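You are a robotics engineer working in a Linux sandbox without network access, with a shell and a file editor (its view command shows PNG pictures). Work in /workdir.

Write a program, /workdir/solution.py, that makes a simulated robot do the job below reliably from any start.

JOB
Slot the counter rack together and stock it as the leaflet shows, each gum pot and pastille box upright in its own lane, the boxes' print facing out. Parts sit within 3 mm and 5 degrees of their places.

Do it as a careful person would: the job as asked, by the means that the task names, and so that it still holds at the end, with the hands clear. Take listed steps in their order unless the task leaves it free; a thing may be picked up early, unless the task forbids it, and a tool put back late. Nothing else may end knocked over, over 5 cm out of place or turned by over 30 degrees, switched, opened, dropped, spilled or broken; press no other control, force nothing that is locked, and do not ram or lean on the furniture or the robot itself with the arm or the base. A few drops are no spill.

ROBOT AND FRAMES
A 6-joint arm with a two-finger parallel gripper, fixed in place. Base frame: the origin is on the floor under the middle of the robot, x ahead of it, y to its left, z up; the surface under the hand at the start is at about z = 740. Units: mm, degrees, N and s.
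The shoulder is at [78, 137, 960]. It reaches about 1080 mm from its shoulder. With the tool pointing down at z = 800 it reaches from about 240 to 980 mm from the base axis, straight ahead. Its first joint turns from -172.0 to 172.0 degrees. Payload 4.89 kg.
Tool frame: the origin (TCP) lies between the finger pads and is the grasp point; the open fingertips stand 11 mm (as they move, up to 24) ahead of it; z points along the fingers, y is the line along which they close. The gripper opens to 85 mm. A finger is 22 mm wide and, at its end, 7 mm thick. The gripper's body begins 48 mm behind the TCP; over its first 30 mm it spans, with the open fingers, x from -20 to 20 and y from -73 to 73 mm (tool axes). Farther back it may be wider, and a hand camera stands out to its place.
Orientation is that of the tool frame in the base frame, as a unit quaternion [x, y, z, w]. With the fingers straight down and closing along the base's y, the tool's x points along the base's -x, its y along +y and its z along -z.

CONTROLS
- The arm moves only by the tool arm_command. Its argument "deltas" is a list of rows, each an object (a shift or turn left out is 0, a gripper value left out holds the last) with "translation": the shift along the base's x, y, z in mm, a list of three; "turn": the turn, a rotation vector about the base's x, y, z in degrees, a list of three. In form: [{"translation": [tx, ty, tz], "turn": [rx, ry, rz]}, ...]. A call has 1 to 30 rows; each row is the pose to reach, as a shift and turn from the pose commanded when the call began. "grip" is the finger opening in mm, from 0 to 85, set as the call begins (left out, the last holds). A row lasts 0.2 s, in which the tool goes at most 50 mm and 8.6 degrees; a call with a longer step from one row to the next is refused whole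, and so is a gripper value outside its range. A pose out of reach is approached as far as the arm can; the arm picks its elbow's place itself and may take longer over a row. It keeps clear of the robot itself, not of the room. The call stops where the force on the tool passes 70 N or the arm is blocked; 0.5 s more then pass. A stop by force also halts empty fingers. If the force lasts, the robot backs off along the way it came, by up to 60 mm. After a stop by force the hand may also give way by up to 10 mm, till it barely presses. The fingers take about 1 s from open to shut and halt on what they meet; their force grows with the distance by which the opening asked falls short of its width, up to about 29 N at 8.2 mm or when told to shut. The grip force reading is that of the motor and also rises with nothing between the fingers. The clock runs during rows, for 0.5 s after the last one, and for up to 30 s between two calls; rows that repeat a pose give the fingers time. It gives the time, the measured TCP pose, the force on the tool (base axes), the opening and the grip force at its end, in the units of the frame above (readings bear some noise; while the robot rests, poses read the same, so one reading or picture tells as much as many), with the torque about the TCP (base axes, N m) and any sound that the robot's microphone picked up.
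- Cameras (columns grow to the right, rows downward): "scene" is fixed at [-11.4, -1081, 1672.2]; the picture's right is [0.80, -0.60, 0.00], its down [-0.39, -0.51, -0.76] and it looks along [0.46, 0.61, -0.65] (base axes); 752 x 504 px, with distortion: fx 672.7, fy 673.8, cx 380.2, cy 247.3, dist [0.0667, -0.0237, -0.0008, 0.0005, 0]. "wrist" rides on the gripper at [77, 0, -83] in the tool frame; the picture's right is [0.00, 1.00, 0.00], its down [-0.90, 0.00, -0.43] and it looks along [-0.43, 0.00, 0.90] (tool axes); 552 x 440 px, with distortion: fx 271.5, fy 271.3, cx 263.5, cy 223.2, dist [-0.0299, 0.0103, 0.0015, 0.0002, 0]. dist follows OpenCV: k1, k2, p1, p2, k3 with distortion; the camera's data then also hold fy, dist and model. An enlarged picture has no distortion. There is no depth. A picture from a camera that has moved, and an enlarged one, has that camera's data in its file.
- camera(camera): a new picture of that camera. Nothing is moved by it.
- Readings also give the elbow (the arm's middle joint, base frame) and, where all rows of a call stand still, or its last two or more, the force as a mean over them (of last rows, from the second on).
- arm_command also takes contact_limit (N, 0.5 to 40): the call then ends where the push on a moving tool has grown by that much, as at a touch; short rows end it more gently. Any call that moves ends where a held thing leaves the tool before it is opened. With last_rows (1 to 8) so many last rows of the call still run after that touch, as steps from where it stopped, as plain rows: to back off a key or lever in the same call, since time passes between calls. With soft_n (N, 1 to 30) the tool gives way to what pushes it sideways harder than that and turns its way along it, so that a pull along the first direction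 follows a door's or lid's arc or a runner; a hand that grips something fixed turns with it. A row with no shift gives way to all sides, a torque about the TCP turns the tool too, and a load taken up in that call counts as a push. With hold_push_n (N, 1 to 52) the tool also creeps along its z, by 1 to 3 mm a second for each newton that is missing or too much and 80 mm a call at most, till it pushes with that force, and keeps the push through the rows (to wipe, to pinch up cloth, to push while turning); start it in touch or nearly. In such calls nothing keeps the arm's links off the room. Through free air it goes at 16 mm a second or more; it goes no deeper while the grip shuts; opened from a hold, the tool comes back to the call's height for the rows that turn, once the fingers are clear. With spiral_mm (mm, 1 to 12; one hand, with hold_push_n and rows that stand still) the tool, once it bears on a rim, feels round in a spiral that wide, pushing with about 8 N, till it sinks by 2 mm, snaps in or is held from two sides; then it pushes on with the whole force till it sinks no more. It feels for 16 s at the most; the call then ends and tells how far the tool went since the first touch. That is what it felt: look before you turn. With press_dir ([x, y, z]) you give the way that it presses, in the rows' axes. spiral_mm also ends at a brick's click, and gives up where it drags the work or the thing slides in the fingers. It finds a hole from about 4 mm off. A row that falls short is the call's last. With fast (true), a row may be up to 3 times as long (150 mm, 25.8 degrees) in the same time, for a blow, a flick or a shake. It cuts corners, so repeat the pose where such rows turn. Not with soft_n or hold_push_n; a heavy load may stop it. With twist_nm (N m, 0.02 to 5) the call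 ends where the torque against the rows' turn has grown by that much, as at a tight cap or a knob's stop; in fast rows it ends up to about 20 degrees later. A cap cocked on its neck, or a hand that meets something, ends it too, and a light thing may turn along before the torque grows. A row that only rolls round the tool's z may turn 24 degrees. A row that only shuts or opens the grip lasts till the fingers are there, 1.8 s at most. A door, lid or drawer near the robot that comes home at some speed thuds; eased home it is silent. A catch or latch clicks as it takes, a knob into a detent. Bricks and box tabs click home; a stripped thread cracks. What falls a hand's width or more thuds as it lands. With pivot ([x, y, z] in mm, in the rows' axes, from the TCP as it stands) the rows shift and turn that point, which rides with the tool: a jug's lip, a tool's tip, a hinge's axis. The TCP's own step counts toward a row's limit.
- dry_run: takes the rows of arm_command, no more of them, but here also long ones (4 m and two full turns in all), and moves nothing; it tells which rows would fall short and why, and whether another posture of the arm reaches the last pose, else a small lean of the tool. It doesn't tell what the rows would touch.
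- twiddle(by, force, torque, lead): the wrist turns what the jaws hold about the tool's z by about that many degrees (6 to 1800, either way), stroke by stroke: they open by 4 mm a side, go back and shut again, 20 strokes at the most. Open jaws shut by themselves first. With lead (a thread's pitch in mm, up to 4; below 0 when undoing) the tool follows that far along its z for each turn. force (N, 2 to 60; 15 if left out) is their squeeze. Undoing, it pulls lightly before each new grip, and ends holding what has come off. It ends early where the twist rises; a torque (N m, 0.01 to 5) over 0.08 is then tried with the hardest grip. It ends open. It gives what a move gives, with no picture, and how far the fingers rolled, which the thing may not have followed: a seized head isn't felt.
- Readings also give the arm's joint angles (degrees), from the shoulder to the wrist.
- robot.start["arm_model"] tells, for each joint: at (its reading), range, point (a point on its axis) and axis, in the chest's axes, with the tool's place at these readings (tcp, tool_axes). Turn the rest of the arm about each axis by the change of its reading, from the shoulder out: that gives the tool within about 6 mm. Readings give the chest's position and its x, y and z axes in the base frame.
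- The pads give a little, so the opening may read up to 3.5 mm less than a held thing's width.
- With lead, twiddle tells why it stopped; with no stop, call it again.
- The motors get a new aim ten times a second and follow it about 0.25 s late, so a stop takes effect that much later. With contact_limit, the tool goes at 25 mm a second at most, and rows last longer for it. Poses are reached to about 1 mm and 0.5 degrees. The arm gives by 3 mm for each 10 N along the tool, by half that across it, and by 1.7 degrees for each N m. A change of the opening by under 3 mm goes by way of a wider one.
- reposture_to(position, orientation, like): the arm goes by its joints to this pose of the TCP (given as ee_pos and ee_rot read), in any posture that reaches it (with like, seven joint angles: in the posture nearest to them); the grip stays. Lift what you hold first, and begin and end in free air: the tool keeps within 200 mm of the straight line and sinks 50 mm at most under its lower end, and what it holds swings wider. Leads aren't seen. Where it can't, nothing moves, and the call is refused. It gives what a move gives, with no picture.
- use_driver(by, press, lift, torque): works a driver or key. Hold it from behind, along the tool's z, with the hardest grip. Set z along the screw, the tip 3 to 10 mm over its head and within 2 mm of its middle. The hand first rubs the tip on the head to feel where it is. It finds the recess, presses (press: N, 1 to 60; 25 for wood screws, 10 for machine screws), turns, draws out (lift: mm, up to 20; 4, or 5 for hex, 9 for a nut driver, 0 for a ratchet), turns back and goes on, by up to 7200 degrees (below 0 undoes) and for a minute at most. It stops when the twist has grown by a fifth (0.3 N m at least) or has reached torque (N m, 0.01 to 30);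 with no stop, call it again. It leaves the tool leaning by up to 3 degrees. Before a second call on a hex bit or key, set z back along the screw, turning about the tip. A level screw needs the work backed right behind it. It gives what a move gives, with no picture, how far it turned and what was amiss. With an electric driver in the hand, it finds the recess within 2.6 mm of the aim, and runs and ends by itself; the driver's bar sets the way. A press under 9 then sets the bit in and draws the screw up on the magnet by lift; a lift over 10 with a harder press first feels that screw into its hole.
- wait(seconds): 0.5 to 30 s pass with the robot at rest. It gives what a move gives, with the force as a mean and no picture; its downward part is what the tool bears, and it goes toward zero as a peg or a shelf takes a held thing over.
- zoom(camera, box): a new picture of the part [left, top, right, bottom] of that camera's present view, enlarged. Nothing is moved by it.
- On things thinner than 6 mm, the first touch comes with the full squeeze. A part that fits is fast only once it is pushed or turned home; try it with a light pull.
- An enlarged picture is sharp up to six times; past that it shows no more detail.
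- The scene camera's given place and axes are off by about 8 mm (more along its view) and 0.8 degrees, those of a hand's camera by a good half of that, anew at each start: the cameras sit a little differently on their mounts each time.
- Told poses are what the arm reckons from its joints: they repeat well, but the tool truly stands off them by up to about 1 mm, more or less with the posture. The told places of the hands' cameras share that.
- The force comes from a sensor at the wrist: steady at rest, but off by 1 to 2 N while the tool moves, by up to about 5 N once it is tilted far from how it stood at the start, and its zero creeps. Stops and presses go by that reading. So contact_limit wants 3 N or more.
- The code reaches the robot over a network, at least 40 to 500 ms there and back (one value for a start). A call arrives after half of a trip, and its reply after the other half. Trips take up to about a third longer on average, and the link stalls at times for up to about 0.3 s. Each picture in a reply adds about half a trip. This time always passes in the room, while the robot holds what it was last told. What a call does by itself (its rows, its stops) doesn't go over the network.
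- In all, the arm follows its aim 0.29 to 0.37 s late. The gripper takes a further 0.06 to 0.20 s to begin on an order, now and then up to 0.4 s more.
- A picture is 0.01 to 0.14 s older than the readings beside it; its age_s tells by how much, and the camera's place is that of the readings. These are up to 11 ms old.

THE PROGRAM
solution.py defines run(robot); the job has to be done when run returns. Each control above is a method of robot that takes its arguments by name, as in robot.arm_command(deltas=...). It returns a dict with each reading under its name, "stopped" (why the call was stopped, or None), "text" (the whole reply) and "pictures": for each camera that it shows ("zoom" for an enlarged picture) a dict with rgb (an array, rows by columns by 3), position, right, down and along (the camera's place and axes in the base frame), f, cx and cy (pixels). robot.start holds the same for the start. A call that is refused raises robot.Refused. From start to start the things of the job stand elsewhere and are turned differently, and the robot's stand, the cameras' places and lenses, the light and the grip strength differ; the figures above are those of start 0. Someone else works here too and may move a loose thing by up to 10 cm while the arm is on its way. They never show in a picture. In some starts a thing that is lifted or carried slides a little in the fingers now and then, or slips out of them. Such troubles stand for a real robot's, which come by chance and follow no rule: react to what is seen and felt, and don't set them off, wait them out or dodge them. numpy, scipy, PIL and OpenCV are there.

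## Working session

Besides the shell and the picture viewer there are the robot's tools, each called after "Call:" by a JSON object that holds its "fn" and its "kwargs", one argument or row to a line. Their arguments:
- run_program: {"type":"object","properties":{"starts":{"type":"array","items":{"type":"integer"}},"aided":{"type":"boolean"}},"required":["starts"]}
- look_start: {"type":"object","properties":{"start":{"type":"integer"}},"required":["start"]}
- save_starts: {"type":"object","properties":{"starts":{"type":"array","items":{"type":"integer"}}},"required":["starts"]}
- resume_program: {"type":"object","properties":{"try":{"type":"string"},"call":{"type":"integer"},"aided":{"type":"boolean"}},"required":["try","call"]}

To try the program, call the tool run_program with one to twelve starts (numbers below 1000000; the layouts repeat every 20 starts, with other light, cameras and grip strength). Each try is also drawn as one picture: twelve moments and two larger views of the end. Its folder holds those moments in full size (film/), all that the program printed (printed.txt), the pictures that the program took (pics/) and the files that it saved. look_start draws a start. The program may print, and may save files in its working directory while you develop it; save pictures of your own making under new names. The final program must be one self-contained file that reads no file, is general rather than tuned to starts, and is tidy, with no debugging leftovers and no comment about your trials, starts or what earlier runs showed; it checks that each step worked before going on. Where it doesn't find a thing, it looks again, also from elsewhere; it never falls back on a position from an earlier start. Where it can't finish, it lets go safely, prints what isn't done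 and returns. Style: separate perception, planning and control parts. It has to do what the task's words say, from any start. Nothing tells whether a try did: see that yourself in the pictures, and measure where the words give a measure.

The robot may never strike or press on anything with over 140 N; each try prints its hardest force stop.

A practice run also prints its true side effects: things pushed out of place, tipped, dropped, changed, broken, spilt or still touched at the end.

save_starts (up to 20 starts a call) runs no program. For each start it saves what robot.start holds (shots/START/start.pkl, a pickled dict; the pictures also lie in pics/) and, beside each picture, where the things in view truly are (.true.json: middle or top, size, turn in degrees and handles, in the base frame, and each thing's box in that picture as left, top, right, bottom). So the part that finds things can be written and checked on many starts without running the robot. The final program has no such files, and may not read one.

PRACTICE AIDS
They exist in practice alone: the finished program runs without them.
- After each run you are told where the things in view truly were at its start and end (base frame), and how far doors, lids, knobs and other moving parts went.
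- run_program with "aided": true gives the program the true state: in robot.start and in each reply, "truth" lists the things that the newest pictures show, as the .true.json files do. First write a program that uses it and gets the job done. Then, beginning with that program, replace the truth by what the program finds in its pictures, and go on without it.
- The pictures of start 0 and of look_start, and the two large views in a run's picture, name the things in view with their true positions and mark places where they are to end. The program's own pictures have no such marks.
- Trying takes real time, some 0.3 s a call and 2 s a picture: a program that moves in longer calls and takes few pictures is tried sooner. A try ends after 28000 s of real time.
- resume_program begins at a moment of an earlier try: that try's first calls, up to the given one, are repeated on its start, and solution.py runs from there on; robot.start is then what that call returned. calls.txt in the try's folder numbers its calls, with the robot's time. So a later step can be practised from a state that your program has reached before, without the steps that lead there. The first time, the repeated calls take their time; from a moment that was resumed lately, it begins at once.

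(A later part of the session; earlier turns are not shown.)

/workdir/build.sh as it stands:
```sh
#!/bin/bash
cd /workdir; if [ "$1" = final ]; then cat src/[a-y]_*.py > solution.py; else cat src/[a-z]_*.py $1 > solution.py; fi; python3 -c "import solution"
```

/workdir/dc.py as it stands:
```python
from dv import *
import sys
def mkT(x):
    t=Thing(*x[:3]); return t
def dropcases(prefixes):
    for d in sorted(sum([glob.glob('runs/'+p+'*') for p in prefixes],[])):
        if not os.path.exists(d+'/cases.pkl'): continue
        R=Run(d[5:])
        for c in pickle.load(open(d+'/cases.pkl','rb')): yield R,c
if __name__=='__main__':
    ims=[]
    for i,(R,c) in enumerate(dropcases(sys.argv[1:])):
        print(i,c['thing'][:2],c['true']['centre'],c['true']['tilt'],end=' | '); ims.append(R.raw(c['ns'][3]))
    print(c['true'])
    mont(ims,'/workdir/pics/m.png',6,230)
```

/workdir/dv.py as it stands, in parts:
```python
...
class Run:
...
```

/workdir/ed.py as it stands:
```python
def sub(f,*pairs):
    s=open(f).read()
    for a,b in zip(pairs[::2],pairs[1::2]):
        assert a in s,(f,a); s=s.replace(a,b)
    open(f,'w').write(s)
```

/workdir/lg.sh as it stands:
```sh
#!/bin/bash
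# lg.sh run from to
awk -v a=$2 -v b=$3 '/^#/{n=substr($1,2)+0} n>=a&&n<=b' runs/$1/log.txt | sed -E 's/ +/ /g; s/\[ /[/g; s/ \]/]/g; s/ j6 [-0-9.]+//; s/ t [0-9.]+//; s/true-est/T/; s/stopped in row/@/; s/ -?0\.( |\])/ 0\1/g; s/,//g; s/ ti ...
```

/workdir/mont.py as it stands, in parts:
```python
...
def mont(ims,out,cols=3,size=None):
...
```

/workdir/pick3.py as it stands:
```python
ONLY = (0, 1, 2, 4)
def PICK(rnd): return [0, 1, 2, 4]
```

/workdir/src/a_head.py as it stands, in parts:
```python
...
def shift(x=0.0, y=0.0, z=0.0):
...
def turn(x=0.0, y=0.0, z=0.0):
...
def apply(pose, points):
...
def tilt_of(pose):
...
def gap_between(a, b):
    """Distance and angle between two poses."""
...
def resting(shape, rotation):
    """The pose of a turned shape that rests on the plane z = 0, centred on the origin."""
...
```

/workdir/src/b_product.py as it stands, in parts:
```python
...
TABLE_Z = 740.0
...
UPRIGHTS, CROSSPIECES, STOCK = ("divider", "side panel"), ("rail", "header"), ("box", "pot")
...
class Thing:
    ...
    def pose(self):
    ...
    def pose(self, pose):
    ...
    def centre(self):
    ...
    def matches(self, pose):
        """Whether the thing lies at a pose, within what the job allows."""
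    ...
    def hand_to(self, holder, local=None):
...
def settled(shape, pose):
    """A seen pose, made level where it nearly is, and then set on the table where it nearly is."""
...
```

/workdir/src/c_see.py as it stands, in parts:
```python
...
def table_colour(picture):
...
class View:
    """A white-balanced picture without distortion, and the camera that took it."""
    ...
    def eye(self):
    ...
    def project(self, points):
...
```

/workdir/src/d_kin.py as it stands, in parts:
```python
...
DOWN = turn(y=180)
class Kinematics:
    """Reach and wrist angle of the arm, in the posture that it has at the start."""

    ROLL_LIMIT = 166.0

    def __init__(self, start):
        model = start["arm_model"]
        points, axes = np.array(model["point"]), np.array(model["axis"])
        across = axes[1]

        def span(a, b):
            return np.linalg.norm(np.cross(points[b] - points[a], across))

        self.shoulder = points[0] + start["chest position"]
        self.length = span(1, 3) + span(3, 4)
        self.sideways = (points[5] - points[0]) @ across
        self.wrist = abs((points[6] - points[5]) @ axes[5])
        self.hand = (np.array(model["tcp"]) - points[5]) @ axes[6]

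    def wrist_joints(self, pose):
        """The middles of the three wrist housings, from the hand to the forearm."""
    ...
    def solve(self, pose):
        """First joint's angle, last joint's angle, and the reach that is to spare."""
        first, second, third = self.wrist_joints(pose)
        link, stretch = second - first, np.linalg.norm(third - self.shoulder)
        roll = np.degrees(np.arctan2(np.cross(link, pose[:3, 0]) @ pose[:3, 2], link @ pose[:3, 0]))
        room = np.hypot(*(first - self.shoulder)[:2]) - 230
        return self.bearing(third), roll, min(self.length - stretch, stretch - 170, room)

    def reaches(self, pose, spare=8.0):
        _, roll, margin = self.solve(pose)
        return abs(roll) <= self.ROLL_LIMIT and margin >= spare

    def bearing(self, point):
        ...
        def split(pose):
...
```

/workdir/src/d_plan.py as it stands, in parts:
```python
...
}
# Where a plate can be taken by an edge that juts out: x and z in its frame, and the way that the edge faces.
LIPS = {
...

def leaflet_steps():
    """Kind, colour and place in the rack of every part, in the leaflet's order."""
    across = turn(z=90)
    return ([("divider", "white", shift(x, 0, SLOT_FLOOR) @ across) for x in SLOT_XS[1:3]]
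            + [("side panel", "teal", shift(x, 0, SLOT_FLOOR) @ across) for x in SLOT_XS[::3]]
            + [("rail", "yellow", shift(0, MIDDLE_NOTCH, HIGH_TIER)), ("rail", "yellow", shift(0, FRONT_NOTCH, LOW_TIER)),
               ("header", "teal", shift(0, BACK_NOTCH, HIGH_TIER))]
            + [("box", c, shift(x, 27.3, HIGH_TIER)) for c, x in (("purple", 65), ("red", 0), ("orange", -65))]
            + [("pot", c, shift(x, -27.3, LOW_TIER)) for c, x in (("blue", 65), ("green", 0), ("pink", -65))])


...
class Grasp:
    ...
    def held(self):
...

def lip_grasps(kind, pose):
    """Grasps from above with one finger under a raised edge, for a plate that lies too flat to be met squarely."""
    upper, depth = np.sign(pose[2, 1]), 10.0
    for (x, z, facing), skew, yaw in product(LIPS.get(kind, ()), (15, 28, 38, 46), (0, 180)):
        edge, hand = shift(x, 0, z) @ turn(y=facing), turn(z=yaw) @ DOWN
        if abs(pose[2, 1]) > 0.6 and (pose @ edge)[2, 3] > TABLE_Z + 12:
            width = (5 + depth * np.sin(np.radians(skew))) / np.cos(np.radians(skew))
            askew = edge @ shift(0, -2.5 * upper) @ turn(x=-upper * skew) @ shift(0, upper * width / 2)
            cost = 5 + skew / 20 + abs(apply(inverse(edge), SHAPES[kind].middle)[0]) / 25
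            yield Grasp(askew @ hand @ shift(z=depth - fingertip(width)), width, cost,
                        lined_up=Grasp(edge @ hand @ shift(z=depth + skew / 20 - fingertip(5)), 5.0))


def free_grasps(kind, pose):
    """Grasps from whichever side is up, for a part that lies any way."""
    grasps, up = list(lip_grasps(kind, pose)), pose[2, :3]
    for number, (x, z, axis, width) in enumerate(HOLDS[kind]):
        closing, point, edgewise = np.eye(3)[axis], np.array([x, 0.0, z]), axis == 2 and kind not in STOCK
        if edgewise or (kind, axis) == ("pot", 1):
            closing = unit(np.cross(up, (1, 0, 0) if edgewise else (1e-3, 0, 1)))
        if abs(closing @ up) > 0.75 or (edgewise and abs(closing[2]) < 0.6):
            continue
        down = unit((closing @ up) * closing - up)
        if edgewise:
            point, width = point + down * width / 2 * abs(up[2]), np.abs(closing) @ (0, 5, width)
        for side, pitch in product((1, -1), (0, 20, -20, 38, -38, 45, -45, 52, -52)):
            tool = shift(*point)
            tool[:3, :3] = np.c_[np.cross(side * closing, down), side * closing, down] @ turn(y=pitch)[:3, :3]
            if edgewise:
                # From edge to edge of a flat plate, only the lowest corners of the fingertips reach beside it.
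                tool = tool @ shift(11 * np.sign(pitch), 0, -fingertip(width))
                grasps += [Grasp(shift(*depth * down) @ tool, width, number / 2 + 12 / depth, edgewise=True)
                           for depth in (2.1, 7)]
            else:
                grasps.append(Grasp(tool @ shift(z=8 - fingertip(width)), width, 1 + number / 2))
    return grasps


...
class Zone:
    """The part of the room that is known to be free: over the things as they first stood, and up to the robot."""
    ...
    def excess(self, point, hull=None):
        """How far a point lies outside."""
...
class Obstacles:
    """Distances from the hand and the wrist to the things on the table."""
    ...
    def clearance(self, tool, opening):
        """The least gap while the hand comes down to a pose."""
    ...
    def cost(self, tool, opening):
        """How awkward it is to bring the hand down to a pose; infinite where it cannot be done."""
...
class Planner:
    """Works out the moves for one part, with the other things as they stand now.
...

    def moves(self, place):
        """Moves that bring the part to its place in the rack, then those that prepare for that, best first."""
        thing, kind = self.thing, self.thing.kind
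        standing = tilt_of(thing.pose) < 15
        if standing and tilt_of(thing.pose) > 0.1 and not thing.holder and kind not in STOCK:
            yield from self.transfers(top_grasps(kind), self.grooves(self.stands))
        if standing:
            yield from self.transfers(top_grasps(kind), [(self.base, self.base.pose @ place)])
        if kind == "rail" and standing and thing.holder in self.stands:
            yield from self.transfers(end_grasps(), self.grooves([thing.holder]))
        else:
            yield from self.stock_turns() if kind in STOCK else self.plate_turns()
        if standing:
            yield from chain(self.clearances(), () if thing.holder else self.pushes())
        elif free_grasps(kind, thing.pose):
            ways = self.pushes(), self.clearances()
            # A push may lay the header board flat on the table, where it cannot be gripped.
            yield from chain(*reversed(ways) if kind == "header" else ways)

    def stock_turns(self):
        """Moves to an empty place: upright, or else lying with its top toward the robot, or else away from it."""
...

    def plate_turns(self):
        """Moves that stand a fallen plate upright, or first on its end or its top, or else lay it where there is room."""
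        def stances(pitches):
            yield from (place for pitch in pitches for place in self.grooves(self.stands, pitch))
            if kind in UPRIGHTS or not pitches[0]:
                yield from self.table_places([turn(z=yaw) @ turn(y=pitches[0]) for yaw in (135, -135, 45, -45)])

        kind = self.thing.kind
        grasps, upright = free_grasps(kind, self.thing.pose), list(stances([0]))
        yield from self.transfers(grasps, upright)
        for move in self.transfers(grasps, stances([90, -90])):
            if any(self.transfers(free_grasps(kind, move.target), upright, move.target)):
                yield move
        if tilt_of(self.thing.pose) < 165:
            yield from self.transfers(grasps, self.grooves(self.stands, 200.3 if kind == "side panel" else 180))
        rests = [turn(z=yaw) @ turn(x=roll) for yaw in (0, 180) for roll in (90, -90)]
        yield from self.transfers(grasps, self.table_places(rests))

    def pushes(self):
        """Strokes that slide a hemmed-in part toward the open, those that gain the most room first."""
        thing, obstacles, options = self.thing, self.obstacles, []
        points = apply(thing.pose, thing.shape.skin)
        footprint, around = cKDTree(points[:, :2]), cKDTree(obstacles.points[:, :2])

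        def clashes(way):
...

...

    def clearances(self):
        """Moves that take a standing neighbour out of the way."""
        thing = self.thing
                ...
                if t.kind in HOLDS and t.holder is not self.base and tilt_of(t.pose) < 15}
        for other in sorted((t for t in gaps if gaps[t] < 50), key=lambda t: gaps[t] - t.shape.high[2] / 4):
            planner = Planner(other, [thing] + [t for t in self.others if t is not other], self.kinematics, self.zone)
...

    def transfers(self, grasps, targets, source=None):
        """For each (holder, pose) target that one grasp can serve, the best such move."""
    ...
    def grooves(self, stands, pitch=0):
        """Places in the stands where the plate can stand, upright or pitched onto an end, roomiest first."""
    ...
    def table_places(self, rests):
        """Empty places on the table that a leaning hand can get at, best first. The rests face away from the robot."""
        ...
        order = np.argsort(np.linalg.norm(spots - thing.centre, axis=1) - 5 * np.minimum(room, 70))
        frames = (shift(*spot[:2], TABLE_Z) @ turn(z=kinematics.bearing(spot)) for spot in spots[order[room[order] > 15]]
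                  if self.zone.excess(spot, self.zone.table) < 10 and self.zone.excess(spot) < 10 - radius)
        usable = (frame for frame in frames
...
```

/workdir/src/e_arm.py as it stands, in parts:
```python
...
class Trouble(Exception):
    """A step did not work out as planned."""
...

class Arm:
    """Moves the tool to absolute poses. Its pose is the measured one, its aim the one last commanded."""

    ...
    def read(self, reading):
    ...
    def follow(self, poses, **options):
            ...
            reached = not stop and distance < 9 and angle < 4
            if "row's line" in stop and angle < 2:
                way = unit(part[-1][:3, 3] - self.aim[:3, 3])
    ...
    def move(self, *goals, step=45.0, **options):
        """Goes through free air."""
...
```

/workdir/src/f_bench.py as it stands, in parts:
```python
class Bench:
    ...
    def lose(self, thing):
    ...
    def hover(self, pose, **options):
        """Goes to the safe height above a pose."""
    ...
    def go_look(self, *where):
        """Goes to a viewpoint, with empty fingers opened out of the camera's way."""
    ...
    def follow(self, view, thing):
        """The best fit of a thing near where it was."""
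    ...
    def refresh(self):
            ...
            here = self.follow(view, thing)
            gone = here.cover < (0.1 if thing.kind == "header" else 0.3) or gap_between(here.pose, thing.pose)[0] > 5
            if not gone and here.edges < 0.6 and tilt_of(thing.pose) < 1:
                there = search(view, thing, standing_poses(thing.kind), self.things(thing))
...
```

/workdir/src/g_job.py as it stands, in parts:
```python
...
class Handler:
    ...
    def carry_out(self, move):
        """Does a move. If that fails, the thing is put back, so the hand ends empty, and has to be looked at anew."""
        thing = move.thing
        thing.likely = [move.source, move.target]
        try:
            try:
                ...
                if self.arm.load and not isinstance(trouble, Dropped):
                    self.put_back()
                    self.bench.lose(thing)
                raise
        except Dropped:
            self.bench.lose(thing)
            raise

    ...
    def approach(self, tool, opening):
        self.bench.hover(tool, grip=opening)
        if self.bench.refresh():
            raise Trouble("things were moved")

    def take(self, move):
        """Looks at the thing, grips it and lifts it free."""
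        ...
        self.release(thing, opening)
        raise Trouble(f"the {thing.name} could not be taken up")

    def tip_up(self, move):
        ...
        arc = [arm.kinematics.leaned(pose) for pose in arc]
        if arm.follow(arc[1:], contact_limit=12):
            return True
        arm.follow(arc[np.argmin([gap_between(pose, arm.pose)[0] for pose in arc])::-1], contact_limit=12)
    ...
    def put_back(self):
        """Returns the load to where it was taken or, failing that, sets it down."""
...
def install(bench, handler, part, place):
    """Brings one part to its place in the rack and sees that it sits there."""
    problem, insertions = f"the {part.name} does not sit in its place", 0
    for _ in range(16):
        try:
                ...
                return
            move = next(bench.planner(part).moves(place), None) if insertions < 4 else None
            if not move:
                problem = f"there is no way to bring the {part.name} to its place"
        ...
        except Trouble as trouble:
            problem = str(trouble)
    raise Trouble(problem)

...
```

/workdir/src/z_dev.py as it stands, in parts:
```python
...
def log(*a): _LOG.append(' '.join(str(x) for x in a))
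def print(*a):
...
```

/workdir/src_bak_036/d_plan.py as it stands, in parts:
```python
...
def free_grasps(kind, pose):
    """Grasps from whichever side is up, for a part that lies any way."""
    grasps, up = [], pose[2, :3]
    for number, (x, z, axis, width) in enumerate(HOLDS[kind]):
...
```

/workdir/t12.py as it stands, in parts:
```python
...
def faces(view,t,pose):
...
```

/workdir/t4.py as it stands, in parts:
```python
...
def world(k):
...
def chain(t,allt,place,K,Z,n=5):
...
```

```bash
cd /workdir && ./lg.sh 038_start114 186 202 170 | grep -v "zoom\|follow\|base" | cut -c1-170 | tail -12;  ./lg.sh 038_start114 213 226 170 | grep -v "zoom\|follow\|base" | cut -c1-130; python3 - <<'E'
from dv import *
R=Run('038_start114'); last=None
for n,p in R.pics.items():
    s=[(t['name'][0],t['centre']) for t in p['truth'] if t['name'] in('grooved stand','side panel') and t['centre'][1]>-200]
    if len(s)==3 and s!=last: print(n,s); last=s
E
./lg.sh 038_start114 478 479 170 | head -5; sed -n 287,367p src/c_see.py
```

```text
>> take white divider
#194 arm 11 {'grip': 9.5} [437.3 -26.8 933.0] F [-0.5 -1.0 -1.4] w 9.9 0.0 
 fit73 refit wood panel stand [-0.54 -0.09 -0.04 0.01 0.02 -0.07] e0.86 c0.84 T [0.5 -0.1 0.2] yaw 0.3
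 = refresh False
 fit74 refit wood panel stand [-0.27 0.13 0.14 -0.03 -0.02 -0.11] e0.85 c0.86 T [0.1 -0.2 0] yaw 0.4
 fit75 refit white divider [0.11 0 0.04 0.08 0.01 -0.05] e0.94 c1.00 T [0.3 -0.9 -0.6] yaw 0.4
#197 arm 4 [437.5 -26.5 849.2] F [-0.1 -0.8 -1.7] w 9.9 0.1 
#198 arm 10 {'cont': 5} [437.9 -26.6 813.8] F [-0.6 -1.1 -0.9] w 9.9 0.1 
#199 arm 5 [437.9 -26.7 813.9] F [-0.8 -0.6 -1.0] w 9.9 0.1 mean force: [-0.66 -0.96 -0.89]
#200 arm 1 {'grip': 0.0} [437.9 -26.7 813.9] F [-0.2 -0.4 -0.7] w 4.7 32.3 mean force: [-0.41 -0.66 -0.78]
#201 arm 5 {'cont': 12} [438.0 -26.6 827.6] F [-0.3 -0.8 -1.8] w 4.7 31.8 
#202 arm 5 [437.9 -26.6 827.5] F [-0.4 -1.0 -1.8] w 4.7 31.8 mean force: [-0.2 -1.02 -1.75]
 = tumbled_fit (array([436.05 -35.46 760.03]) 48 'e0.88 c0.99')
 TUMBLE T [0.1 0.1 -0.3] yaw -0.4 tilt 48/48.3
 = MOVE white divider tilt 48>0 panel stand lean 10>38 w14 [429. -14. 780.] [431. -29. 748.]
>> take white divider
#214 arm 10 {'grip': np.float64(26.7)} [441.8 34.2 933.4] F [0.2 -1.1 -1.1] w 26.8 0.1 
 fit77 refit wood panel stand [-0.21 -0.08 0.06 0.01 -0.02 0.13] e0.58 c0.84 T [0.4 -0.2 -0.1] yaw 0.2
 fit78 refit wood panel stand [-0.22 -0.08 0.06 0.01 -0.02 0.14] e0.58 c0.84 T [0.4 -0.2 -0.1] yaw 0.2
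 search79 wood panel stand [439. -47. 740.] e0.58 c0.84 T [0.4 -0.4 -0.3] yaw 0.2
 = refresh False
#216 arm 4 [447.4 20.0 849.4] F [-0.7 -0.7 -0.8] w 26.8 0.0 
#217 arm 10 {'cont': 5} [448.7 14.1 814.5] F [-0.7 -1.4 -0.7] w 26.8 0.0 
#218 arm 5 [448.6 14.1 814.5] F [-0.1 -1.2 -0.7] w 26.8 0.0 mean force: [-0.42 -0.86 -0.69]
#219 arm 1 {'grip': 0.0} [448.4 14.3 814.6] F [-1.1 0.5 -0.2] w 4.7 31.3 mean force: [-0.61 -0.07 -0.25]
>> tip_up white divider
#220 arm 24 {'cont': 12} [462.1 -25.1 843.7] F [-2.7 3.7 -3.5] w 5.2 31.2 
#221 arm 5 {'cont': 12} [462.1 -25.9 856.8] F [-1.4 2.0 -5.7] w 5.2 31.2 
#222 arm 5 [462.1 -25.8 857.0] F [-1.3 2.0 -4.5] w 5.2 31.3 mean force: [-1.29 1.97 -4.68]
#223 arm 5 {'cont': 8} [462.5 -26.6 844.3] F [-0.8 -0.6 -1.4] w 4.7 31.3 
#224 arm 1 {'grip': 26.7} [462.2 -26.9 843.5] F [-0.4 -0.2 -1.0] w 26.8 0.0 mean force: [-0.58 -0.24 -1.16]
#225 arm 5 [462.5 -26.7 888.3] F [-1.1 -0.7 -1.5] w 26.8 0.0 
PRINT TROUBLE take the white divider could not be taken up
>> find white divider
#226 arm 11 {'grip': 85.0} [455.0 -42.0 1080.3] F [-0.6 -0.6 -1.2] w 85.3 0.1 
2 [('s', [417.0, 5.0, 795.0]), ('s', [461.0, -100.0, 795.0]), ('g', [439.0, -47.0, 749.0])]
205 [('s', [415.0, 9.0, 795.0]), ('s', [461.0, -100.0, 795.0]), ('g', [439.0, -47.0, 749.0])]
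227 [('s', [430.0, 28.0, 752.0]), ('s', [464.0, -143.0, 795.0]), ('g', [444.0, -89.0, 749.0])]
246 [('s', [449.0, 41.0, 752.0]), ('s', [493.0, -132.0, 795.0]), ('g', [473.0, -78.0, 749.0])]
333 [('s', [449.0, 41.0, 752.0]), ('s', [496.0, -165.0, 787.0]), ('g', [473.0, -78.0, 749.0])]
352 [('s', [449.0, 41.0, 752.0]), ('s', [457.0, -105.0, 987.0]), ('g', [473.0, -78.0, 749.0])]
354 [('s', [449.0, 41.0, 752.0]), ('s', [457.0, -105.0, 854.0]), ('g', [473.0, -78.0, 749.0])]
360 [('s', [449.0, 41.0, 752.0]), ('s', [457.0, -105.0, 813.0]), ('g', [473.0, -78.0, 749.0])]
378 [('s', [449.0, 41.0, 752.0]), ('s', [462.0, -103.0, 1000.0]), ('g', [473.0, -78.0, 749.0])]
381 [('s', [449.0, 41.0, 752.0]), ('s', [462.0, -103.0, 835.0]), ('g', [473.0, -78.0, 749.0])]
387 [('s', [449.0, 41.0, 752.0]), ('s', [462.0, -103.0, 795.0]), ('g', [473.0, -78.0, 749.0])]
#478 zoom scene [365 260 511 393]
 = tumbled_fit (array([582.96 -364.88 767.82]) 180 'e0.85 c0.74')
 TUMBLE T [-0. -0.1 -0.2] yaw 0.4 tilt 180/179.9
 = MOVE yellow rail tilt 180>90 rail stand lean 38>52 w5 [583. -365. 754.] [596. -409. 860.]
>> take yellow rail
def outline_matches(view, thing, rests):
    """Poses, best first, at which a thing's outline matches patches of its colours."""
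    members = thing.members()
    corners = np.concatenate([apply(at, t.shape.vertices) for t, at in members])
    radius = np.linalg.norm(np.ptp(corners, axis=0)) / 2
    level = apply(rests[0], corners)[:, 2].mean()
    unseen = view.paint(view.blank(), view.hand, 1) > 0
    colours = sorted({t.colour for t, _ in members} - {"white"}) or ["white"]
    keys = [c for c in colours if c != "wood"] or colours
    alike = {c: view.mask(DISTINCT.get(c, c)) for c in colours}

    def around(seed):
        half = int(min(1.5 * radius * view.scale(seed), 450)) + 4
        shrink = max(1, half // 45)
        half -= half % shrink
        pixel = np.int32(view.project(seed))

        def small(image):
            return cv2.resize(np.float32(image), None, fx=1 / shrink, fy=1 / shrink, interpolation=cv2.INTER_AREA)

        window = np.float32([[1, 0, 2 * half - pixel[0]], [0, 1, 2 * half - pixel[1]]])
        masks = [small(cv2.warpAffine(np.where(unseen, 0.3, alike[c]), window, (4 * half, 4 * half), borderValue=0.3))
                 for c in colours]
        for rest in rests:
            pose = shift(*(seed - apply(rest, corners).mean(0))[:2]) @ rest
            canvas = np.zeros((2 * half, 2 * half), np.uint8)
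            order = [members[0]] + sorted(members[1:], key=lambda m: -np.linalg.norm((pose @ m[1])[:3, 3] - view.eye))
            for part, at in order:
                number = colours.index(part.colour) + 1 if part.colour in colours else 0
                view.paint(canvas, apply(pose @ at, part.shape.triangles), number, pixel - half)
            scores = 0
            for number, mask in enumerate(masks, 1):
                inside = small(canvas == number)
                band = cv2.dilate(inside, np.ones((9, 9))) - inside
                template = inside / (inside.sum() + 1) - band / (band.sum() + 1)
                scores = scores + cv2.matchTemplate(mask, template, cv2.TM_CCORR) / len(masks)
            _, score, _, spot = cv2.minMaxLoc(scores)
            found = view.on_level(view.project(seed) + np.array(spot) * shrink - half, level)
            yield score, shift(*(found - seed)) @ pose

    patches = np.uint8((np.max([alike[c] for c in keys], axis=0) > 0.5) & ~unseen)
    bridge = 2 * int(0.2 * radius * view.scale(view.on_level(view.size / 2, level))) + 1
    count, labels = cv2.connectedComponents(cv2.dilate(cv2.medianBlur(patches, 3), np.ones((bridge, bridge))))
    seeds = []
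    for label in range(1, count):
        pixels = np.argwhere((labels == label) & (patches > 0))[:, ::-1]
        seed = view.on_level(pixels.mean(0), level)
        share = len(pixels) / (radius * view.scale(seed)) ** 2
        if share > 0.04 and np.hypot(*seed[:2]) < 1400:
            seeds.append((share, seed))

    matches = []
    for _, seed in sorted(seeds, key=lambda s: -s[0])[:5]:
        score, pose = max(around(seed), key=lambda m: m[0])
        if score > 0.2:
            matches += around(np.r_[apply(pose, corners).mean(0)[:2], level])
    return sorted(matches, key=lambda m: -m[0])


def standing_poses(kind):
    turns = {"pot": [0], "box": range(0, 180, 12)}.get(kind, range(0, 360, 10))
    return [shift(z=TABLE_Z) @ turn(z=yaw) for yaw in turns]


def search(view, thing, rests, others=(), doubt=1.0):
    """Finds a thing anywhere in a view, resting on the table in one of the given ways."""
    matches = outline_matches(view, thing, rests)
    tried, best, best_score = [], Fit(thing.pose), 0.0
    for score, pose in matches:
        if score < max(0.55 if thing.kind == "box" else 0.35, 0.7 * matches[0][0]) or len(tried) == 4:
            break
        if any(np.all(np.less(gap_between(pose, other), (25, 15))) for other in tried):
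            continue
        tried.append(pose)
        frame = shift(*apply(pose, thing.shape.middle)) @ turn(z=yaw_of(pose))
        found = fit([view], thing, pose, (3, 3, 0.5 * doubt, 0.1 * doubt, 0.1 * doubt, 4), others, frame)
        if found.score * score > best_score:
            best, best_score = found, found.score * score
    return best
```

```bash
cd /workdir; python3 - <<'E'
import glob,re
from collections import Counter
low=[]
for f in glob.glob('runs/03[456]*/log.txt'):
    L=open(f).read().split('\n'); n=0; ctx=''
    for i,l in enumerate(L):
        if l.startswith('#'): n=l.split()[0]; full='[0, 0, 552, 440]' in l
        m=re.match(r'\s+fit\d+ (refit|follow) (\w+ (?:base|panel stand|rail stand|pot|box)) .* e(\S+) c(\S+) (.*)',l)
        if m and not (m[1]=='refit' and 'refit '+m[2] in L[i+1]) and float(m[3])<0.42 and float(m[4])>=0.3: low.append((float(m[3]),f[14:17],n,m[2].split()[1],'R' if full else 'z',m[5][9:28]))
print(len(low)); [print(*x) for x in sorted(low)[:28]]
E
```

```text
1
0.32 169 #169 pot R [ 1.3 -0.6 -0.2] ya
```

```bash
cd /workdir && python3 - <<'E'
from ed import sub
s=open('src/d_plan.py').read()
a=s.index('# Where a plate can be taken by an edge'); b=s.index('\n\ndef leaflet_steps')
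s=s[:a]+'''# Where the header board can be taken by an edge that juts out: x and z in its frame, and the way that the edge faces.
LIPS = ([(x, 130, 0) for x in (0, -45, 45, -85, 85)] + [(x, 0, 180) for x in (0, -65, 65)]
        + [(112 * side, z, 90 * side) for z in (65, 40, 90, 15, 105) for side in (1, -1)])
'''+s[b:]
open('src/d_plan.py','w').write(s)
sub('src/d_plan.py','''def lip_grasps(kind, pose):
    """Grasps from above with one finger under a raised edge, for a plate that lies too flat to be met squarely."""''',
'''def lip_grasps(pose):
    """Grasps with one finger under a raised edge of the header board, where it lies too flat to be met squarely."""''',
'product(LIPS.get(kind, ()), ','product(LIPS, ','SHAPES[kind].middle)[0])','SHAPES["header"].middle)[0])',
'list(lip_grasps(kind, pose)), pose','[], pose',
'''    def moves(self, place):
        """Moves that bring the part to its place in the rack, then those that prepare for that, best first."""
''','''    def moves(self, place, stuck=False):
        """Moves that get the part on toward its place, best first, then those that make room; the reverse if stuck."""
        ways = self.advances(place), self.preparations()
        return chain(*reversed(ways) if stuck else ways)

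    def advances(self, place):
''',
'''        else:
            yield from self.stock_turns() if kind in STOCK else self.plate_turns()
        if standing:
            yield from chain(self.clearances(), () if thing.holder else self.pushes())
        elif free_grasps(kind, thing.pose):
            ways = self.pushes(), self.clearances()
            # A push may lay the header board flat on the table, where it cannot be gripped.
            yield from chain(*reversed(ways) if kind == "header" else ways)
''','''        else:
            yield from self.stock_turns() if kind in STOCK else self.plate_turns(free_grasps(kind, thing.pose))
        if kind == "header":
            yield from self.plate_turns(list(lip_grasps(thing.pose)))

    def preparations(self):
        thing = self.thing
        # A push may lay the header board flat on the table, where it cannot be gripped.
        if tilt_of(thing.pose) < 15 or (thing.kind == "header" and thing.centre[2] > TABLE_Z + 6):
            yield from chain(self.clearances(50), () if thing.holder else self.pushes())
        elif thing.kind != "header":
            yield from chain(self.clearances(8), self.pushes(), self.clearances(50))
''',
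'''    def plate_turns(self):
        """Moves that stand a fallen plate upright, or first on its end or its top, or else lay it where there is room."""''',
'''    def plate_turns(self, grasps):
        """Moves that stand a fallen plate upright, or first on its end or top, or else lay it where there is room."""''',
'''        kind = self.thing.kind
        grasps, upright = free_grasps(kind, self.thing.pose), list(stances([0]))
''','''        kind = self.thing.kind
        upright = list(stances([0]))
''',
'''        if tilt_of(self.thing.pose) < 165:
            yield from self.transfers(grasps, self.grooves(self.stands, 200.3 if kind == "side panel" else 180))
''','''        if kind == "header" and tilt_of(self.thing.pose) < 165:
            yield from self.transfers(grasps, self.grooves(self.stands, 180))
''',
'''        rests = [turn(z=yaw) @ turn(x=roll) for yaw in (0, 180) for roll in (90, -90)]
        yield from self.transfers(grasps, self.table_places(rests))
''','''        if kind != "header":
            rests = [turn(z=yaw) @ turn(x=roll) for yaw in (0, 180) for roll in (90, -90)]
            yield from self.transfers(grasps, self.table_places(rests))
''',
'''    def clearances(self):
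        """Moves that take a standing neighbour out of the way."""''','''    def clearances(self, distance):
        """Moves that take away a neighbour that stands within some distance."""''','gaps[t] < 50','gaps[t] < distance')
sub('src/d_kin.py','''in the posture that it has at the start."""''','''in the posture that it has at the start.

    Barred are the poses of which the arm has fallen short.
    """''','''@ axes[6]
''','''@ axes[6]
        self.barred = []
''','''        room = np.hypot(*(first - self.shoulder)[:2]) - 230
''','''        inmost = third if third[2] < self.shoulder[2] else first
        room = min(np.hypot(*(joint - self.shoulder)[:2]) for joint in (first, inmost)) - 230
''','''        return abs(roll) <= self.ROLL_LIMIT and margin >= spare
''','''        barred = any(np.hypot(*(pose - bar)[:2, 3]) < 50 and gap_between(pose, bar)[1] < 4 for bar in self.barred)
        return abs(roll) <= self.ROLL_LIMIT and margin >= spare and not barred
''')
sub('src/e_arm.py','''            if "row's line" in stop''','''            if not reached and "out of reach" in self.reading["text"]:
                self.kinematics.barred.append(poses[-1])
            if "row's line" in stop''','''class Arm:
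''','''class Missed(Trouble):
    """A grasp has not brought a thing up."""


class Arm:
''')
sub('src/f_bench.py','''            gone = here.cover < (0.1 if thing.kind == "header" else 0.3) or gap_between(here.pose, thing.pose)[0] > 5
            if not gone and here.edges < 0.6 and''','''            gone = (here.cover < (0.1 if thing.kind == "header" else 0.3) or here.edges < 0.2
                    or gap_between(here.pose, thing.pose)[0] > 5)
            if not gone and here.edges < (0.6 if thing in self.parts else 0.7) and''')
sub('src/g_job.py','''        raise Trouble(f"the {thing.name} could not be taken up")''','''        raise Missed(f"the {thing.name} could not be taken up")''',
'''        if arm.follow(arc[1:], contact_limit=12):
''','''        if arm.follow(arc[1:], contact_limit=12) and arm.opening < move.grasp.held.width + 3:
''',
'''        thing = move.thing
        thing.likely = [move.source, move.target]
''','''        bench, thing = self.bench, move.thing
        if move.holder in bench.stands and move.holder is not thing.holder:
            bench.go_look(move.holder.centre)
            self.expect_no_change()
        thing.likely = [move.source, move.target]
''','''                    self.put_back()
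                    self.bench.lose(thing)
''','''                    self.put_back()
                    bench.lose(move.holder or thing)
                    bench.lose(thing)
''','''        except Dropped:
            self.bench.lose(thing)
''','''        except Dropped:
            bench.lose(thing)
''','''        self.bench.hover(tool, grip=opening)
''','''        self.bench.hover(tool, grip=opening)
        self.expect_no_change()

    def expect_no_change(self):
''','''    problem, insertions = f"the {part.name} does not sit in its place", 0
    for _ in range(16):''','''    problem, insertions, misses = f"the {part.name} does not sit in its place", 0, 0
    for _ in range(24):''','''moves(place), None) if insertions < 4 else None
''','''moves(place, stuck=misses == 3), None) if insertions < 4 else None
            misses %= 3
''','''            problem = str(trouble)
''','''            problem, misses = str(trouble), misses + isinstance(trouble, Missed)
''')
E
cat > t34.py <<'E'
# plans from logged studies: t34.py NAME...
from t30 import *
from t4 import world,chain as ch
def one(nm):
    name,R,ns,t,o,tr=[c for c in C if c[0]==nm][0]
    T=[c for c in pickle.load(open(R.dir+'/log.pkl','rb'))['tumbles'] if c['ns']==ns][0]
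    K,_,parts,allt=world(int(R.dir.split('start')[1])%20); Z=Zone(np.concatenate([x.corners for x in allt]),K.shoulder); t.pose=settled(t.shape,T['result']); t0=time.time()
    base=[x for x in o if x.kind=='base'][0]
    for x in o:
        if any(x.kind==k and x.matches(base.pose@p) for k,c,p in leaflet_steps()): x.hand_to(base)
    place=next(p for k,col,p in leaflet_steps() if (k,col)==(t.kind,t.colour) and not any(x.kind==k and x.matches(base.pose@p) for x in o))
    return '%s t%d '%(nm,tilt_of(t.pose))+' '.join(ch(t,o+[t],place,K,Z,7))+' %.0fs'%(time.time()-t0)
if __name__=='__main__': print('\n'.join(Pool(2).map(one,sys.argv[1:],1)))
E
export OMP_NUM_THREADS=1 OPENBLAS_NUM_THREADS=1; timeout 300 python3 t34.py 038/112#{332,360,386} 038/103#37 038/111#{112,444,640} 038/114#{213,341} 038/117#100 038/109#130 037/103#71 037/108#299; timeout 270 python3 t15.py 6 13 17 18 19 23 26 31 33
```

```text
038/112#332 t102 PUSH[-52.  -0.] s-- 5s
038/112#360 t142 PUSH[-89.  24.] s-- 19s
038/112#386 t159 PUSH[-92.   7.] s-- 14s
038/103#37 t40 d41/0>P0w5 d0/0 1s
038/111#112 t40 s0/0>P0w5 d41/0>P0w5 d0/0 5s
038/111#444 t90 s20/38>P90w74 s45/45>P0w5 s0/0 6s
038/111#640 t89 PUSH[199. 120.] r45/45>P90w27 r52/38>P0w5 r0/0 7s
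038/114#213 t48 PUSH[-114.  -66.] d51/20>P0w5 d0/0 6s
038/114#341 t54 PUSH[-172.    0.] PUSH[-3. 52.] PUSH[-3. 52.] s0/0>P0w5 s-- 18s
038/117#100 t90 PUSH[-114.   66.] d38/52>P90w60 d38/52>P0w5 d0/0 6s
038/109#130 t77 PUSH[-70. -15.] PUSH[ 11. -51.] PUSH[-11.  51.] PUSH[ 11. -51.] PUSH[-11.  51.] PUSH[ 11. -51.] PUSH[-11.  51.] 18s
037/103#71 t174 d38/50>P90w5 d45/45>P0w5 d0/0 5s
037/108#299 t46 h47/0>R0w5 h0/0 1s
6 t41 d41/0>P0w5 d0/0 1s
13 t68 s0/0>P0w5 PUSH[191.  19.] d38/52>P90w35 d52/38>P0w5 d0/0 11s
17 t64 b0/0>T0w46 b0/0>T0w46 PUSH[-172.    0.] PUSH[ -1. -52.] PUSH[ -1. -52.] 10s
18 t77 h31/46>R0w17 h0/0 1s
19 t78 PUSH[218. 126.] PUSH[  8. -51.] b0/0>T0w46 d38/44>P90w36 d52/38>P0w5 14s
23 t41 d0/0>T0w5 PUSH[-152.   -3.] d53/38>T0w5 d0/0 6s
26 t102 h45/46>P90w17 h45/45>P0w5 h0/0 2s
31 t61 s0/0>P0w5 PUSH[50. 13.] PUSH[-52.  -5.] PUSH[-70. -19.] PUSH[-131.   14.] 43s
33 t103 h46/46>P90w17 h45/45>R0w5 h0/0 3s
```

```bash
cd /workdir && cat > t35.py <<'E'
from t34 import *
from collections import Counter
for nm in sys.argv[1:]:
    name,R,ns,t,o,tr=[c for c in C if c[0]==nm][0]
    T=[c for c in pickle.load(open(R.dir+'/log.pkl','rb'))['tumbles'] if c['ns']==ns][0]
    K,_,parts,allt=world(int(R.dir.split('start')[1])%20); Z=Zone(np.concatenate([x.corners for x in allt]),K.shoulder); t.pose=settled(t.shape,T['result'])
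    P=Planner(t,o,K,Z); it=Obstacles([t],K,Z)
    def why(tool,g):
        if 180-tilt_of(tool)>56: return 'lean'
        if Z.excess(apply(tool,(0,0,-250)))>max(Z.excess(tool[:3,3]),0)+45: return 'zone'
        if not K.reaches(tool): return 'reach'
        if P.obstacles.clearance(tool,g.opening)<.5: return 'clear'
        if it.clearance(tool,g.opening+4)<=0: return 'self'
        return 'ok%d/%d'%(180-tilt_of(tool),np.sign(g.tool[0,2]))
    print(nm,t.centre,t.pose[:3,0],Counter(why(t.pose@g.tool,g) for g in free_grasps(t.kind,t.pose)))
mont([[c for c in C if c[0]==nm][0][1].raw(int(nm.split('#')[1])-8) for nm in sys.argv[1:]],'pics/m.png',4,420)
E
python3 t35.py 038/112#{332,386} 038/114#341 038/109#130
```

```text
038/112#332 [439.14 -85.52 749.78] [ 0.97 -0.19  0.12] Counter({'reach': 60, 'clear': 25, 'ok0/-1': 6, 'ok20/-1': 6, 'ok38/-1': 5, 'ok45/-1': 3, 'ok52/-1': 3})
038/112#386 [476.91 -19.38 778.97] [ 0.91 -0.24  0.35] Counter({'reach': 111, 'clear': 18, 'self': 16, 'ok20/-1': 7, 'ok0/-1': 5, 'ok38/-1': 2, 'ok45/-1': 2, 'ok52/-1': 1})
038/114#341 [ 495.58 -164.46  787.  ] [0.99 0.15 0.  ] Counter({'clear': 68, 'reach': 36, 'ok20/-1': 4})
038/109#130 [ 465.36 -218.18  752.59] [ 0.93 -0.36  0.  ] Counter({'reach': 58, 'clear': 48, 'ok20/-1': 2})
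```

View /workdir/pics/m.png

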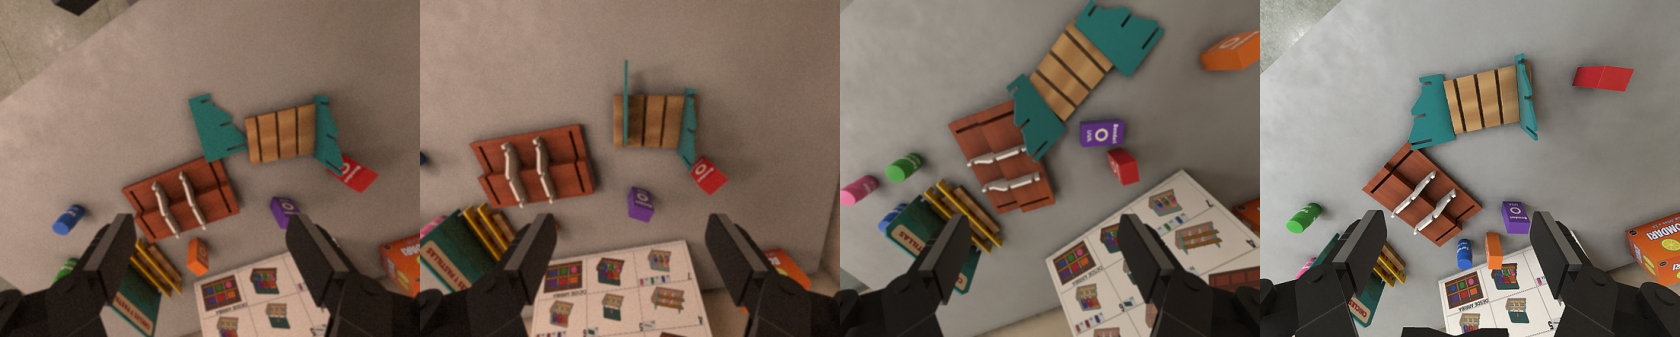

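```bash
cd /workdir && cat > t36.py <<'E'
from t4 import *
ims=[]
for k in range(20):
    K,T,parts,allt=world(k); Z=Zone(np.concatenate([t.corners for t in allt]),K.shoulder)
    p=pickle.load(open(f'shots/{k}/start.pkl','rb'))['pictures']['scene']; v=View(p,table_colour(p),np.eye(4)); im=np.ascontiguousarray(p['rgb'][...,::-1])
    for s in np.mgrid[100:1000:30,-900:600:30,740:741].reshape(3,-1).T.astype(float):
        if 10<Z.excess(s,Z.table)<90 and Z.excess(s)<-55 and s[0]>340: cv2.circle(im,tuple(np.int32(v.project(s))),2,(255,0,255),-1)
    ims.append(im[60:460,120:640])
mont(ims,'pics/m.png',5,310)
E
python3 t36.py
```

```text
(no output)
```

View /workdir/pics/m.png

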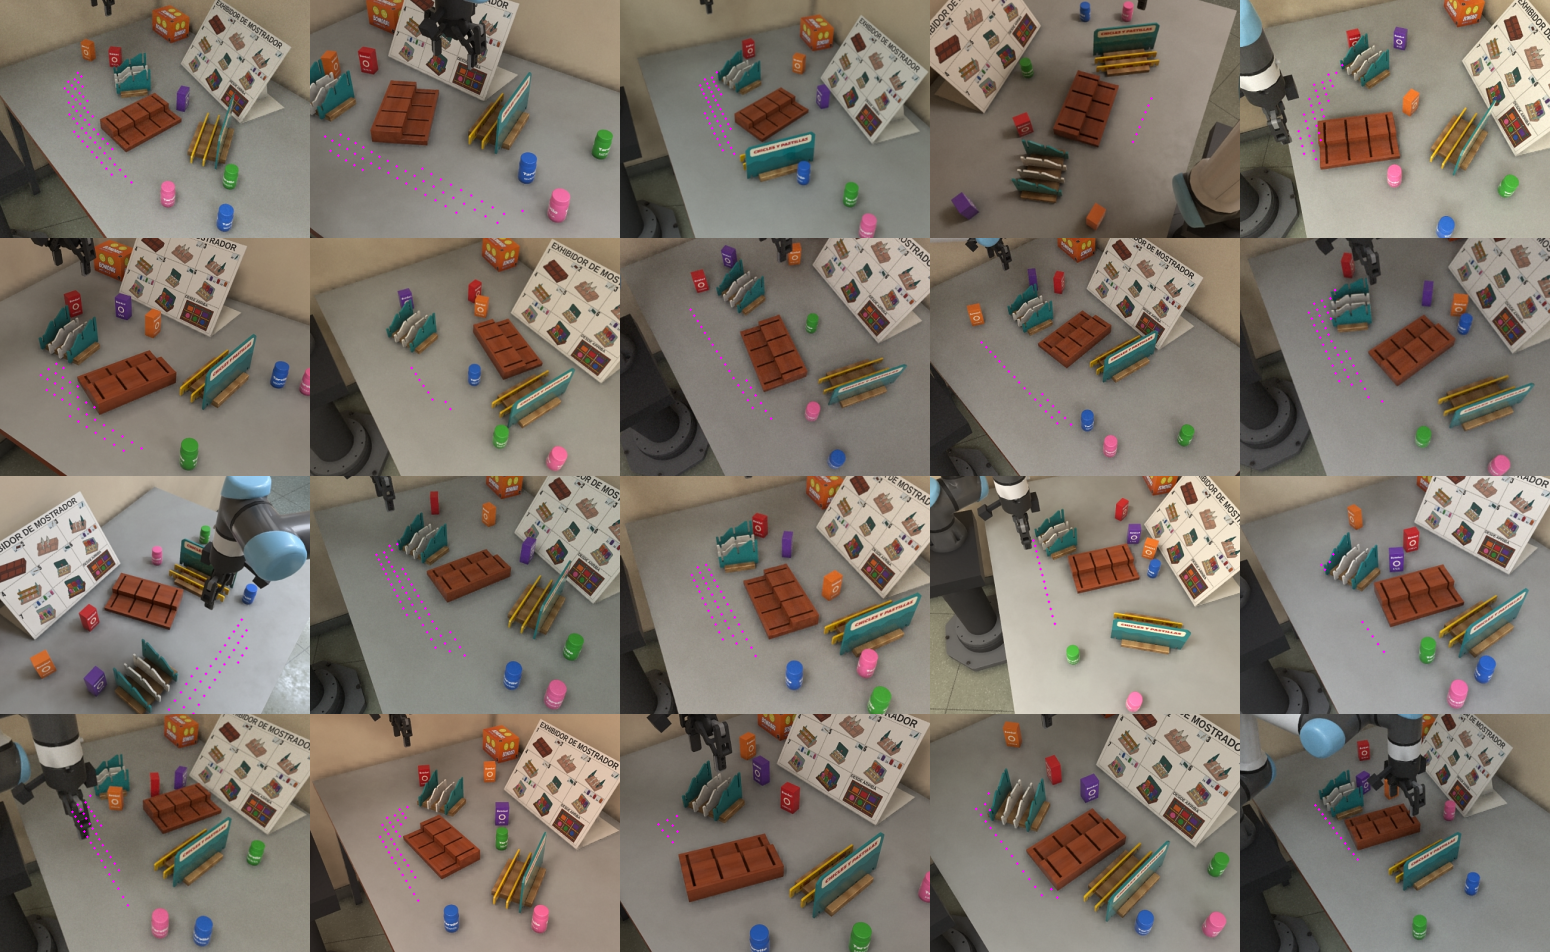

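```bash
cd /workdir && python3 - <<'E'
s=open('src/d_plan.py').read()
a=s.index('        frames = (shift(*spot[:2], TABLE_Z)'); b=s.index('\n\n',a)
s=s[:a]+'''
        def frames(margin, yaws):
            hands = [DOWN] + [turn(z=yaw) @ turn(y=-45) @ DOWN for yaw in yaws]
            for spot in spots[order[room[order] > 15]]:
                if self.zone.excess(spot, self.zone.table) < margin and self.zone.excess(spot) < 10 - radius:
                    frame = shift(*spot[:2], TABLE_Z) @ turn(z=kinematics.bearing(spot))
                    if all(self.obstacles.cost(frame @ shift(z=35) @ hand, 60) < np.inf for hand in hands):
                        yield frame

        usable = chain(islice(frames(10, [0]), 16), islice(frames(90, [90, -90]), 6))
        return ((None, frame @ resting(thing.shape, rest)) for frame in usable for rest in rests)'''+s[b:]
s=s.replace("for yaw in (135, -135, 45, -45)])","for yaw in (135, -135, 45, -45, 90, -90)])").replace("for yaw in (0, 180) for roll in (90, -90)]","for yaw in (0, 180, 90, -90) for roll in (90, -90)]")
open('src/d_plan.py','w').write(s)
E
export OMP_NUM_THREADS=1 OPENBLAS_NUM_THREADS=1; timeout 300 python3 t34.py 038/112#{316,332,360,386} 038/114#341 038/109#130; timeout 270 python3 t15.py 17 19 31
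```

```text
038/112#316 t89 s20/30>T90w74 s0/0>T90w73 s0/0>T90w73 s0/0>T90w73 s0/0>T90w73 s0/0>T90w73 s0/0>T90w73 18s
038/112#332 t102 PUSH[-52.  -0.] s-- 5s
038/112#360 t142 s20/33>P90w5 s45/45>T0w5 s0/0 3s
038/112#386 t159 s38/32>P90w5 s45/45>T0w5 s0/0 4s
038/114#341 t54 PUSH[-172.    0.] PUSH[-3. 52.] PUSH[-3. 52.] s0/0>P0w5 s-- 19s
038/109#130 t77 PUSH[-70. -15.] PUSH[ 11. -51.] PUSH[-11.  51.] PUSH[ 11. -51.] PUSH[-11.  51.] PUSH[ 11. -51.] PUSH[-11.  51.] 23s
17 t64 b0/0>T0w46 b0/0>T0w46 PUSH[-172.    0.] PUSH[ -1. -52.] PUSH[ -1. -52.] 16s
19 t78 PUSH[218. 126.] PUSH[  8. -51.] b0/0>T0w46 d38/44>P90w36 d52/38>P0w5 14s
31 t61 s0/0>P0w5 PUSH[50. 13.] PUSH[-52.  -5.] PUSH[-70. -19.] PUSH[-131.   14.] 47s
```

```bash
cd /workdir && python3 - <<'E'
s=open('src/d_plan.py').read()
a=s.index('        kind = self.thing.kind\n        upright = list(stances([0]))'); b=s.index('\n    def pushes')
s=s[:a]+'''        def onto_end(grasps, source):
            for move in self.transfers(grasps, ends, source):
                if id(move.goal) not in dead_ends and any(self.transfers(free_grasps(kind, move.target), upright, move.target)):
                    yield move
'''[:0]+'''        def onto_end(grasps, source):
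            for move in self.transfers(grasps, ends, source):
                if any(self.transfers(free_grasps(kind, move.target), upright, move.target)):
                    yield move

        kind, pose = self.thing.kind, self.thing.pose
        upright = list(stances([0]))
        yield from self.transfers(grasps, upright)
        ends = list(stances([90, -90]))
        yield from onto_end(grasps, pose)
        if kind != "header":
            yaws = [turn(z=yaw) for yaw in (0, 180, 90, -90)]
            for move in self.transfers(grasps, self.table_places([yaw @ turn(x=roll) for yaw in yaws for roll in (90, -90)])):
                if any(onto_end(free_grasps(kind, move.target), move.target)):
                    yield move
            if 0.3 < abs(pose[2, 1]) < 0.998:
                yield from self.transfers(grasps, self.table_places([yaw @ pose for yaw in yaws]))
'''+s[b:]
open('src/d_plan.py','w').write(s)
E
grep -n "def resting" -A6 src/*.py
export OMP_NUM_THREADS=1 OPENBLAS_NUM_THREADS=1; timeout 300 python3 t34.py 038/112#{316,332} 038/114#341 038/109#130; timeout 270 python3 t15.py 17 19 31
```

```text
src/a_head.py:134:def resting(shape, rotation):
src/a_head.py-135-    """The pose of a turned shape that rests on the plane z = 0, centred on the origin."""
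src/a_head.py-136-    corners = apply(rotation, shape.vertices)
src/a_head.py-137-    foot = corners[corners[:, 2] < corners[:, 2].min() + 3]
src/a_head.py-138-    return shift(*-(foot.min(0) + foot.max(0))[:2] / 2, -corners[:, 2].min()) @ rotation
src/a_head.py-139-
src/a_head.py-140-
038/112#316 t89 s20/11>T90w74 s38/52>P90w73 s45/45>T0w5 s0/0 9s
038/112#332 t102 s0/0>T102w73 s0/0>T102w73 s20/20>T102w44 s20/20>T102w44 s0/0>T102w73 s45/52>P90w44 s45/45>T0w5 21s
038/114#341 t54 s20/20>T55w38 s0/0>T55w63 s20/20>T55w63 s20/20>T55w38 s38/52>P90w38 s45/45>P0w5 s0/0 12s
038/109#130 t77 s20/20>T78w44 s20/20>T78w73 s20/20>T78w73 s0/0>T78w44 s20/20>T78w44 s20/20>T78w44 s20/20>T78w73 18s
17 t64 s0/0>T64w68 s0/0>T64w68 s0/0>T64w68 s0/0>T64w68 s45/45>P90w41 13s
19 t78 PUSH[218. 126.] PUSH[  8. -51.] b0/0>T0w46 d38/44>P90w36 d52/38>P0w5 20s
31 t61 s0/0>P0w5 PUSH[50. 13.] PUSH[-52.  -5.] PUSH[-70. -19.] d0/0>T62w34 52s
```

```bash
cd /workdir && python3 - <<'E'
from ed import sub
sub('src/d_plan.py','''        if kind != "header":
            yaws =''','''        if kind == "header":
            yield from self.transfers(grasps, self.grooves(self.stands, 180) if tilt_of(pose) < 165 else ())
        else:
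            yaws =''')
E
export OMP_NUM_THREADS=1 OPENBLAS_NUM_THREADS=1; timeout 500 python3 t4.py | cut -c1-110; ./build.sh "pick3.py drops.py"
```

```text
0 8s d d s s r r30/30>R0w5 r h b b b p p p
1 9s d d s s r r30/30>R0w5 r h b b b p p p
2 7s d d s s r r30/30>R0w5 r h b b b p p10/10 p20/20
3 9s d d s s r h>P0w5 r h b b b p p p
4 7s d d s s r r30/30>R0w5 r h b b b p p20/20 p
5 5s d d s s r r30/30>R0w5 r h b b b p10/10 p p25/25
6 10s d d s s r h>P0w5 r h b b b p p p
7 10s d d s s r h>P0w5 r h b b b p p p
8 8s d d s s r r30/30>R0w5 r h b b b p p p
9 6s d d s s r r30/30>R0w5 r h b b b p p p20/20
10 6s d d s10/10 s r h>P0w5 r h b b b p p40/40 p20/20
11 6s d d s s r r30/30>R0w5 r h10/10 b b b p p10/10 p10/10
12 10s d d s s r h>P0w5 r h b b b p p p
13 8s d d s s r r30/30>R0w5 r h b b b p p p
14 10s d d s s r h>P0w5 r h b b b p p p
15 6s d d s s r r30/30>R0w5 r h b b b p p p
16 7s d d s s r r30/30>R0w5 r h b b b p p p
17 9s d d s s r h>P0w5 r h b b b p p p10/10
18 7s d d s s r r30/30>R0w5 r h b b b p p p
19 6s d d s s r r30/30>R0w5 r h b b b p p p
```

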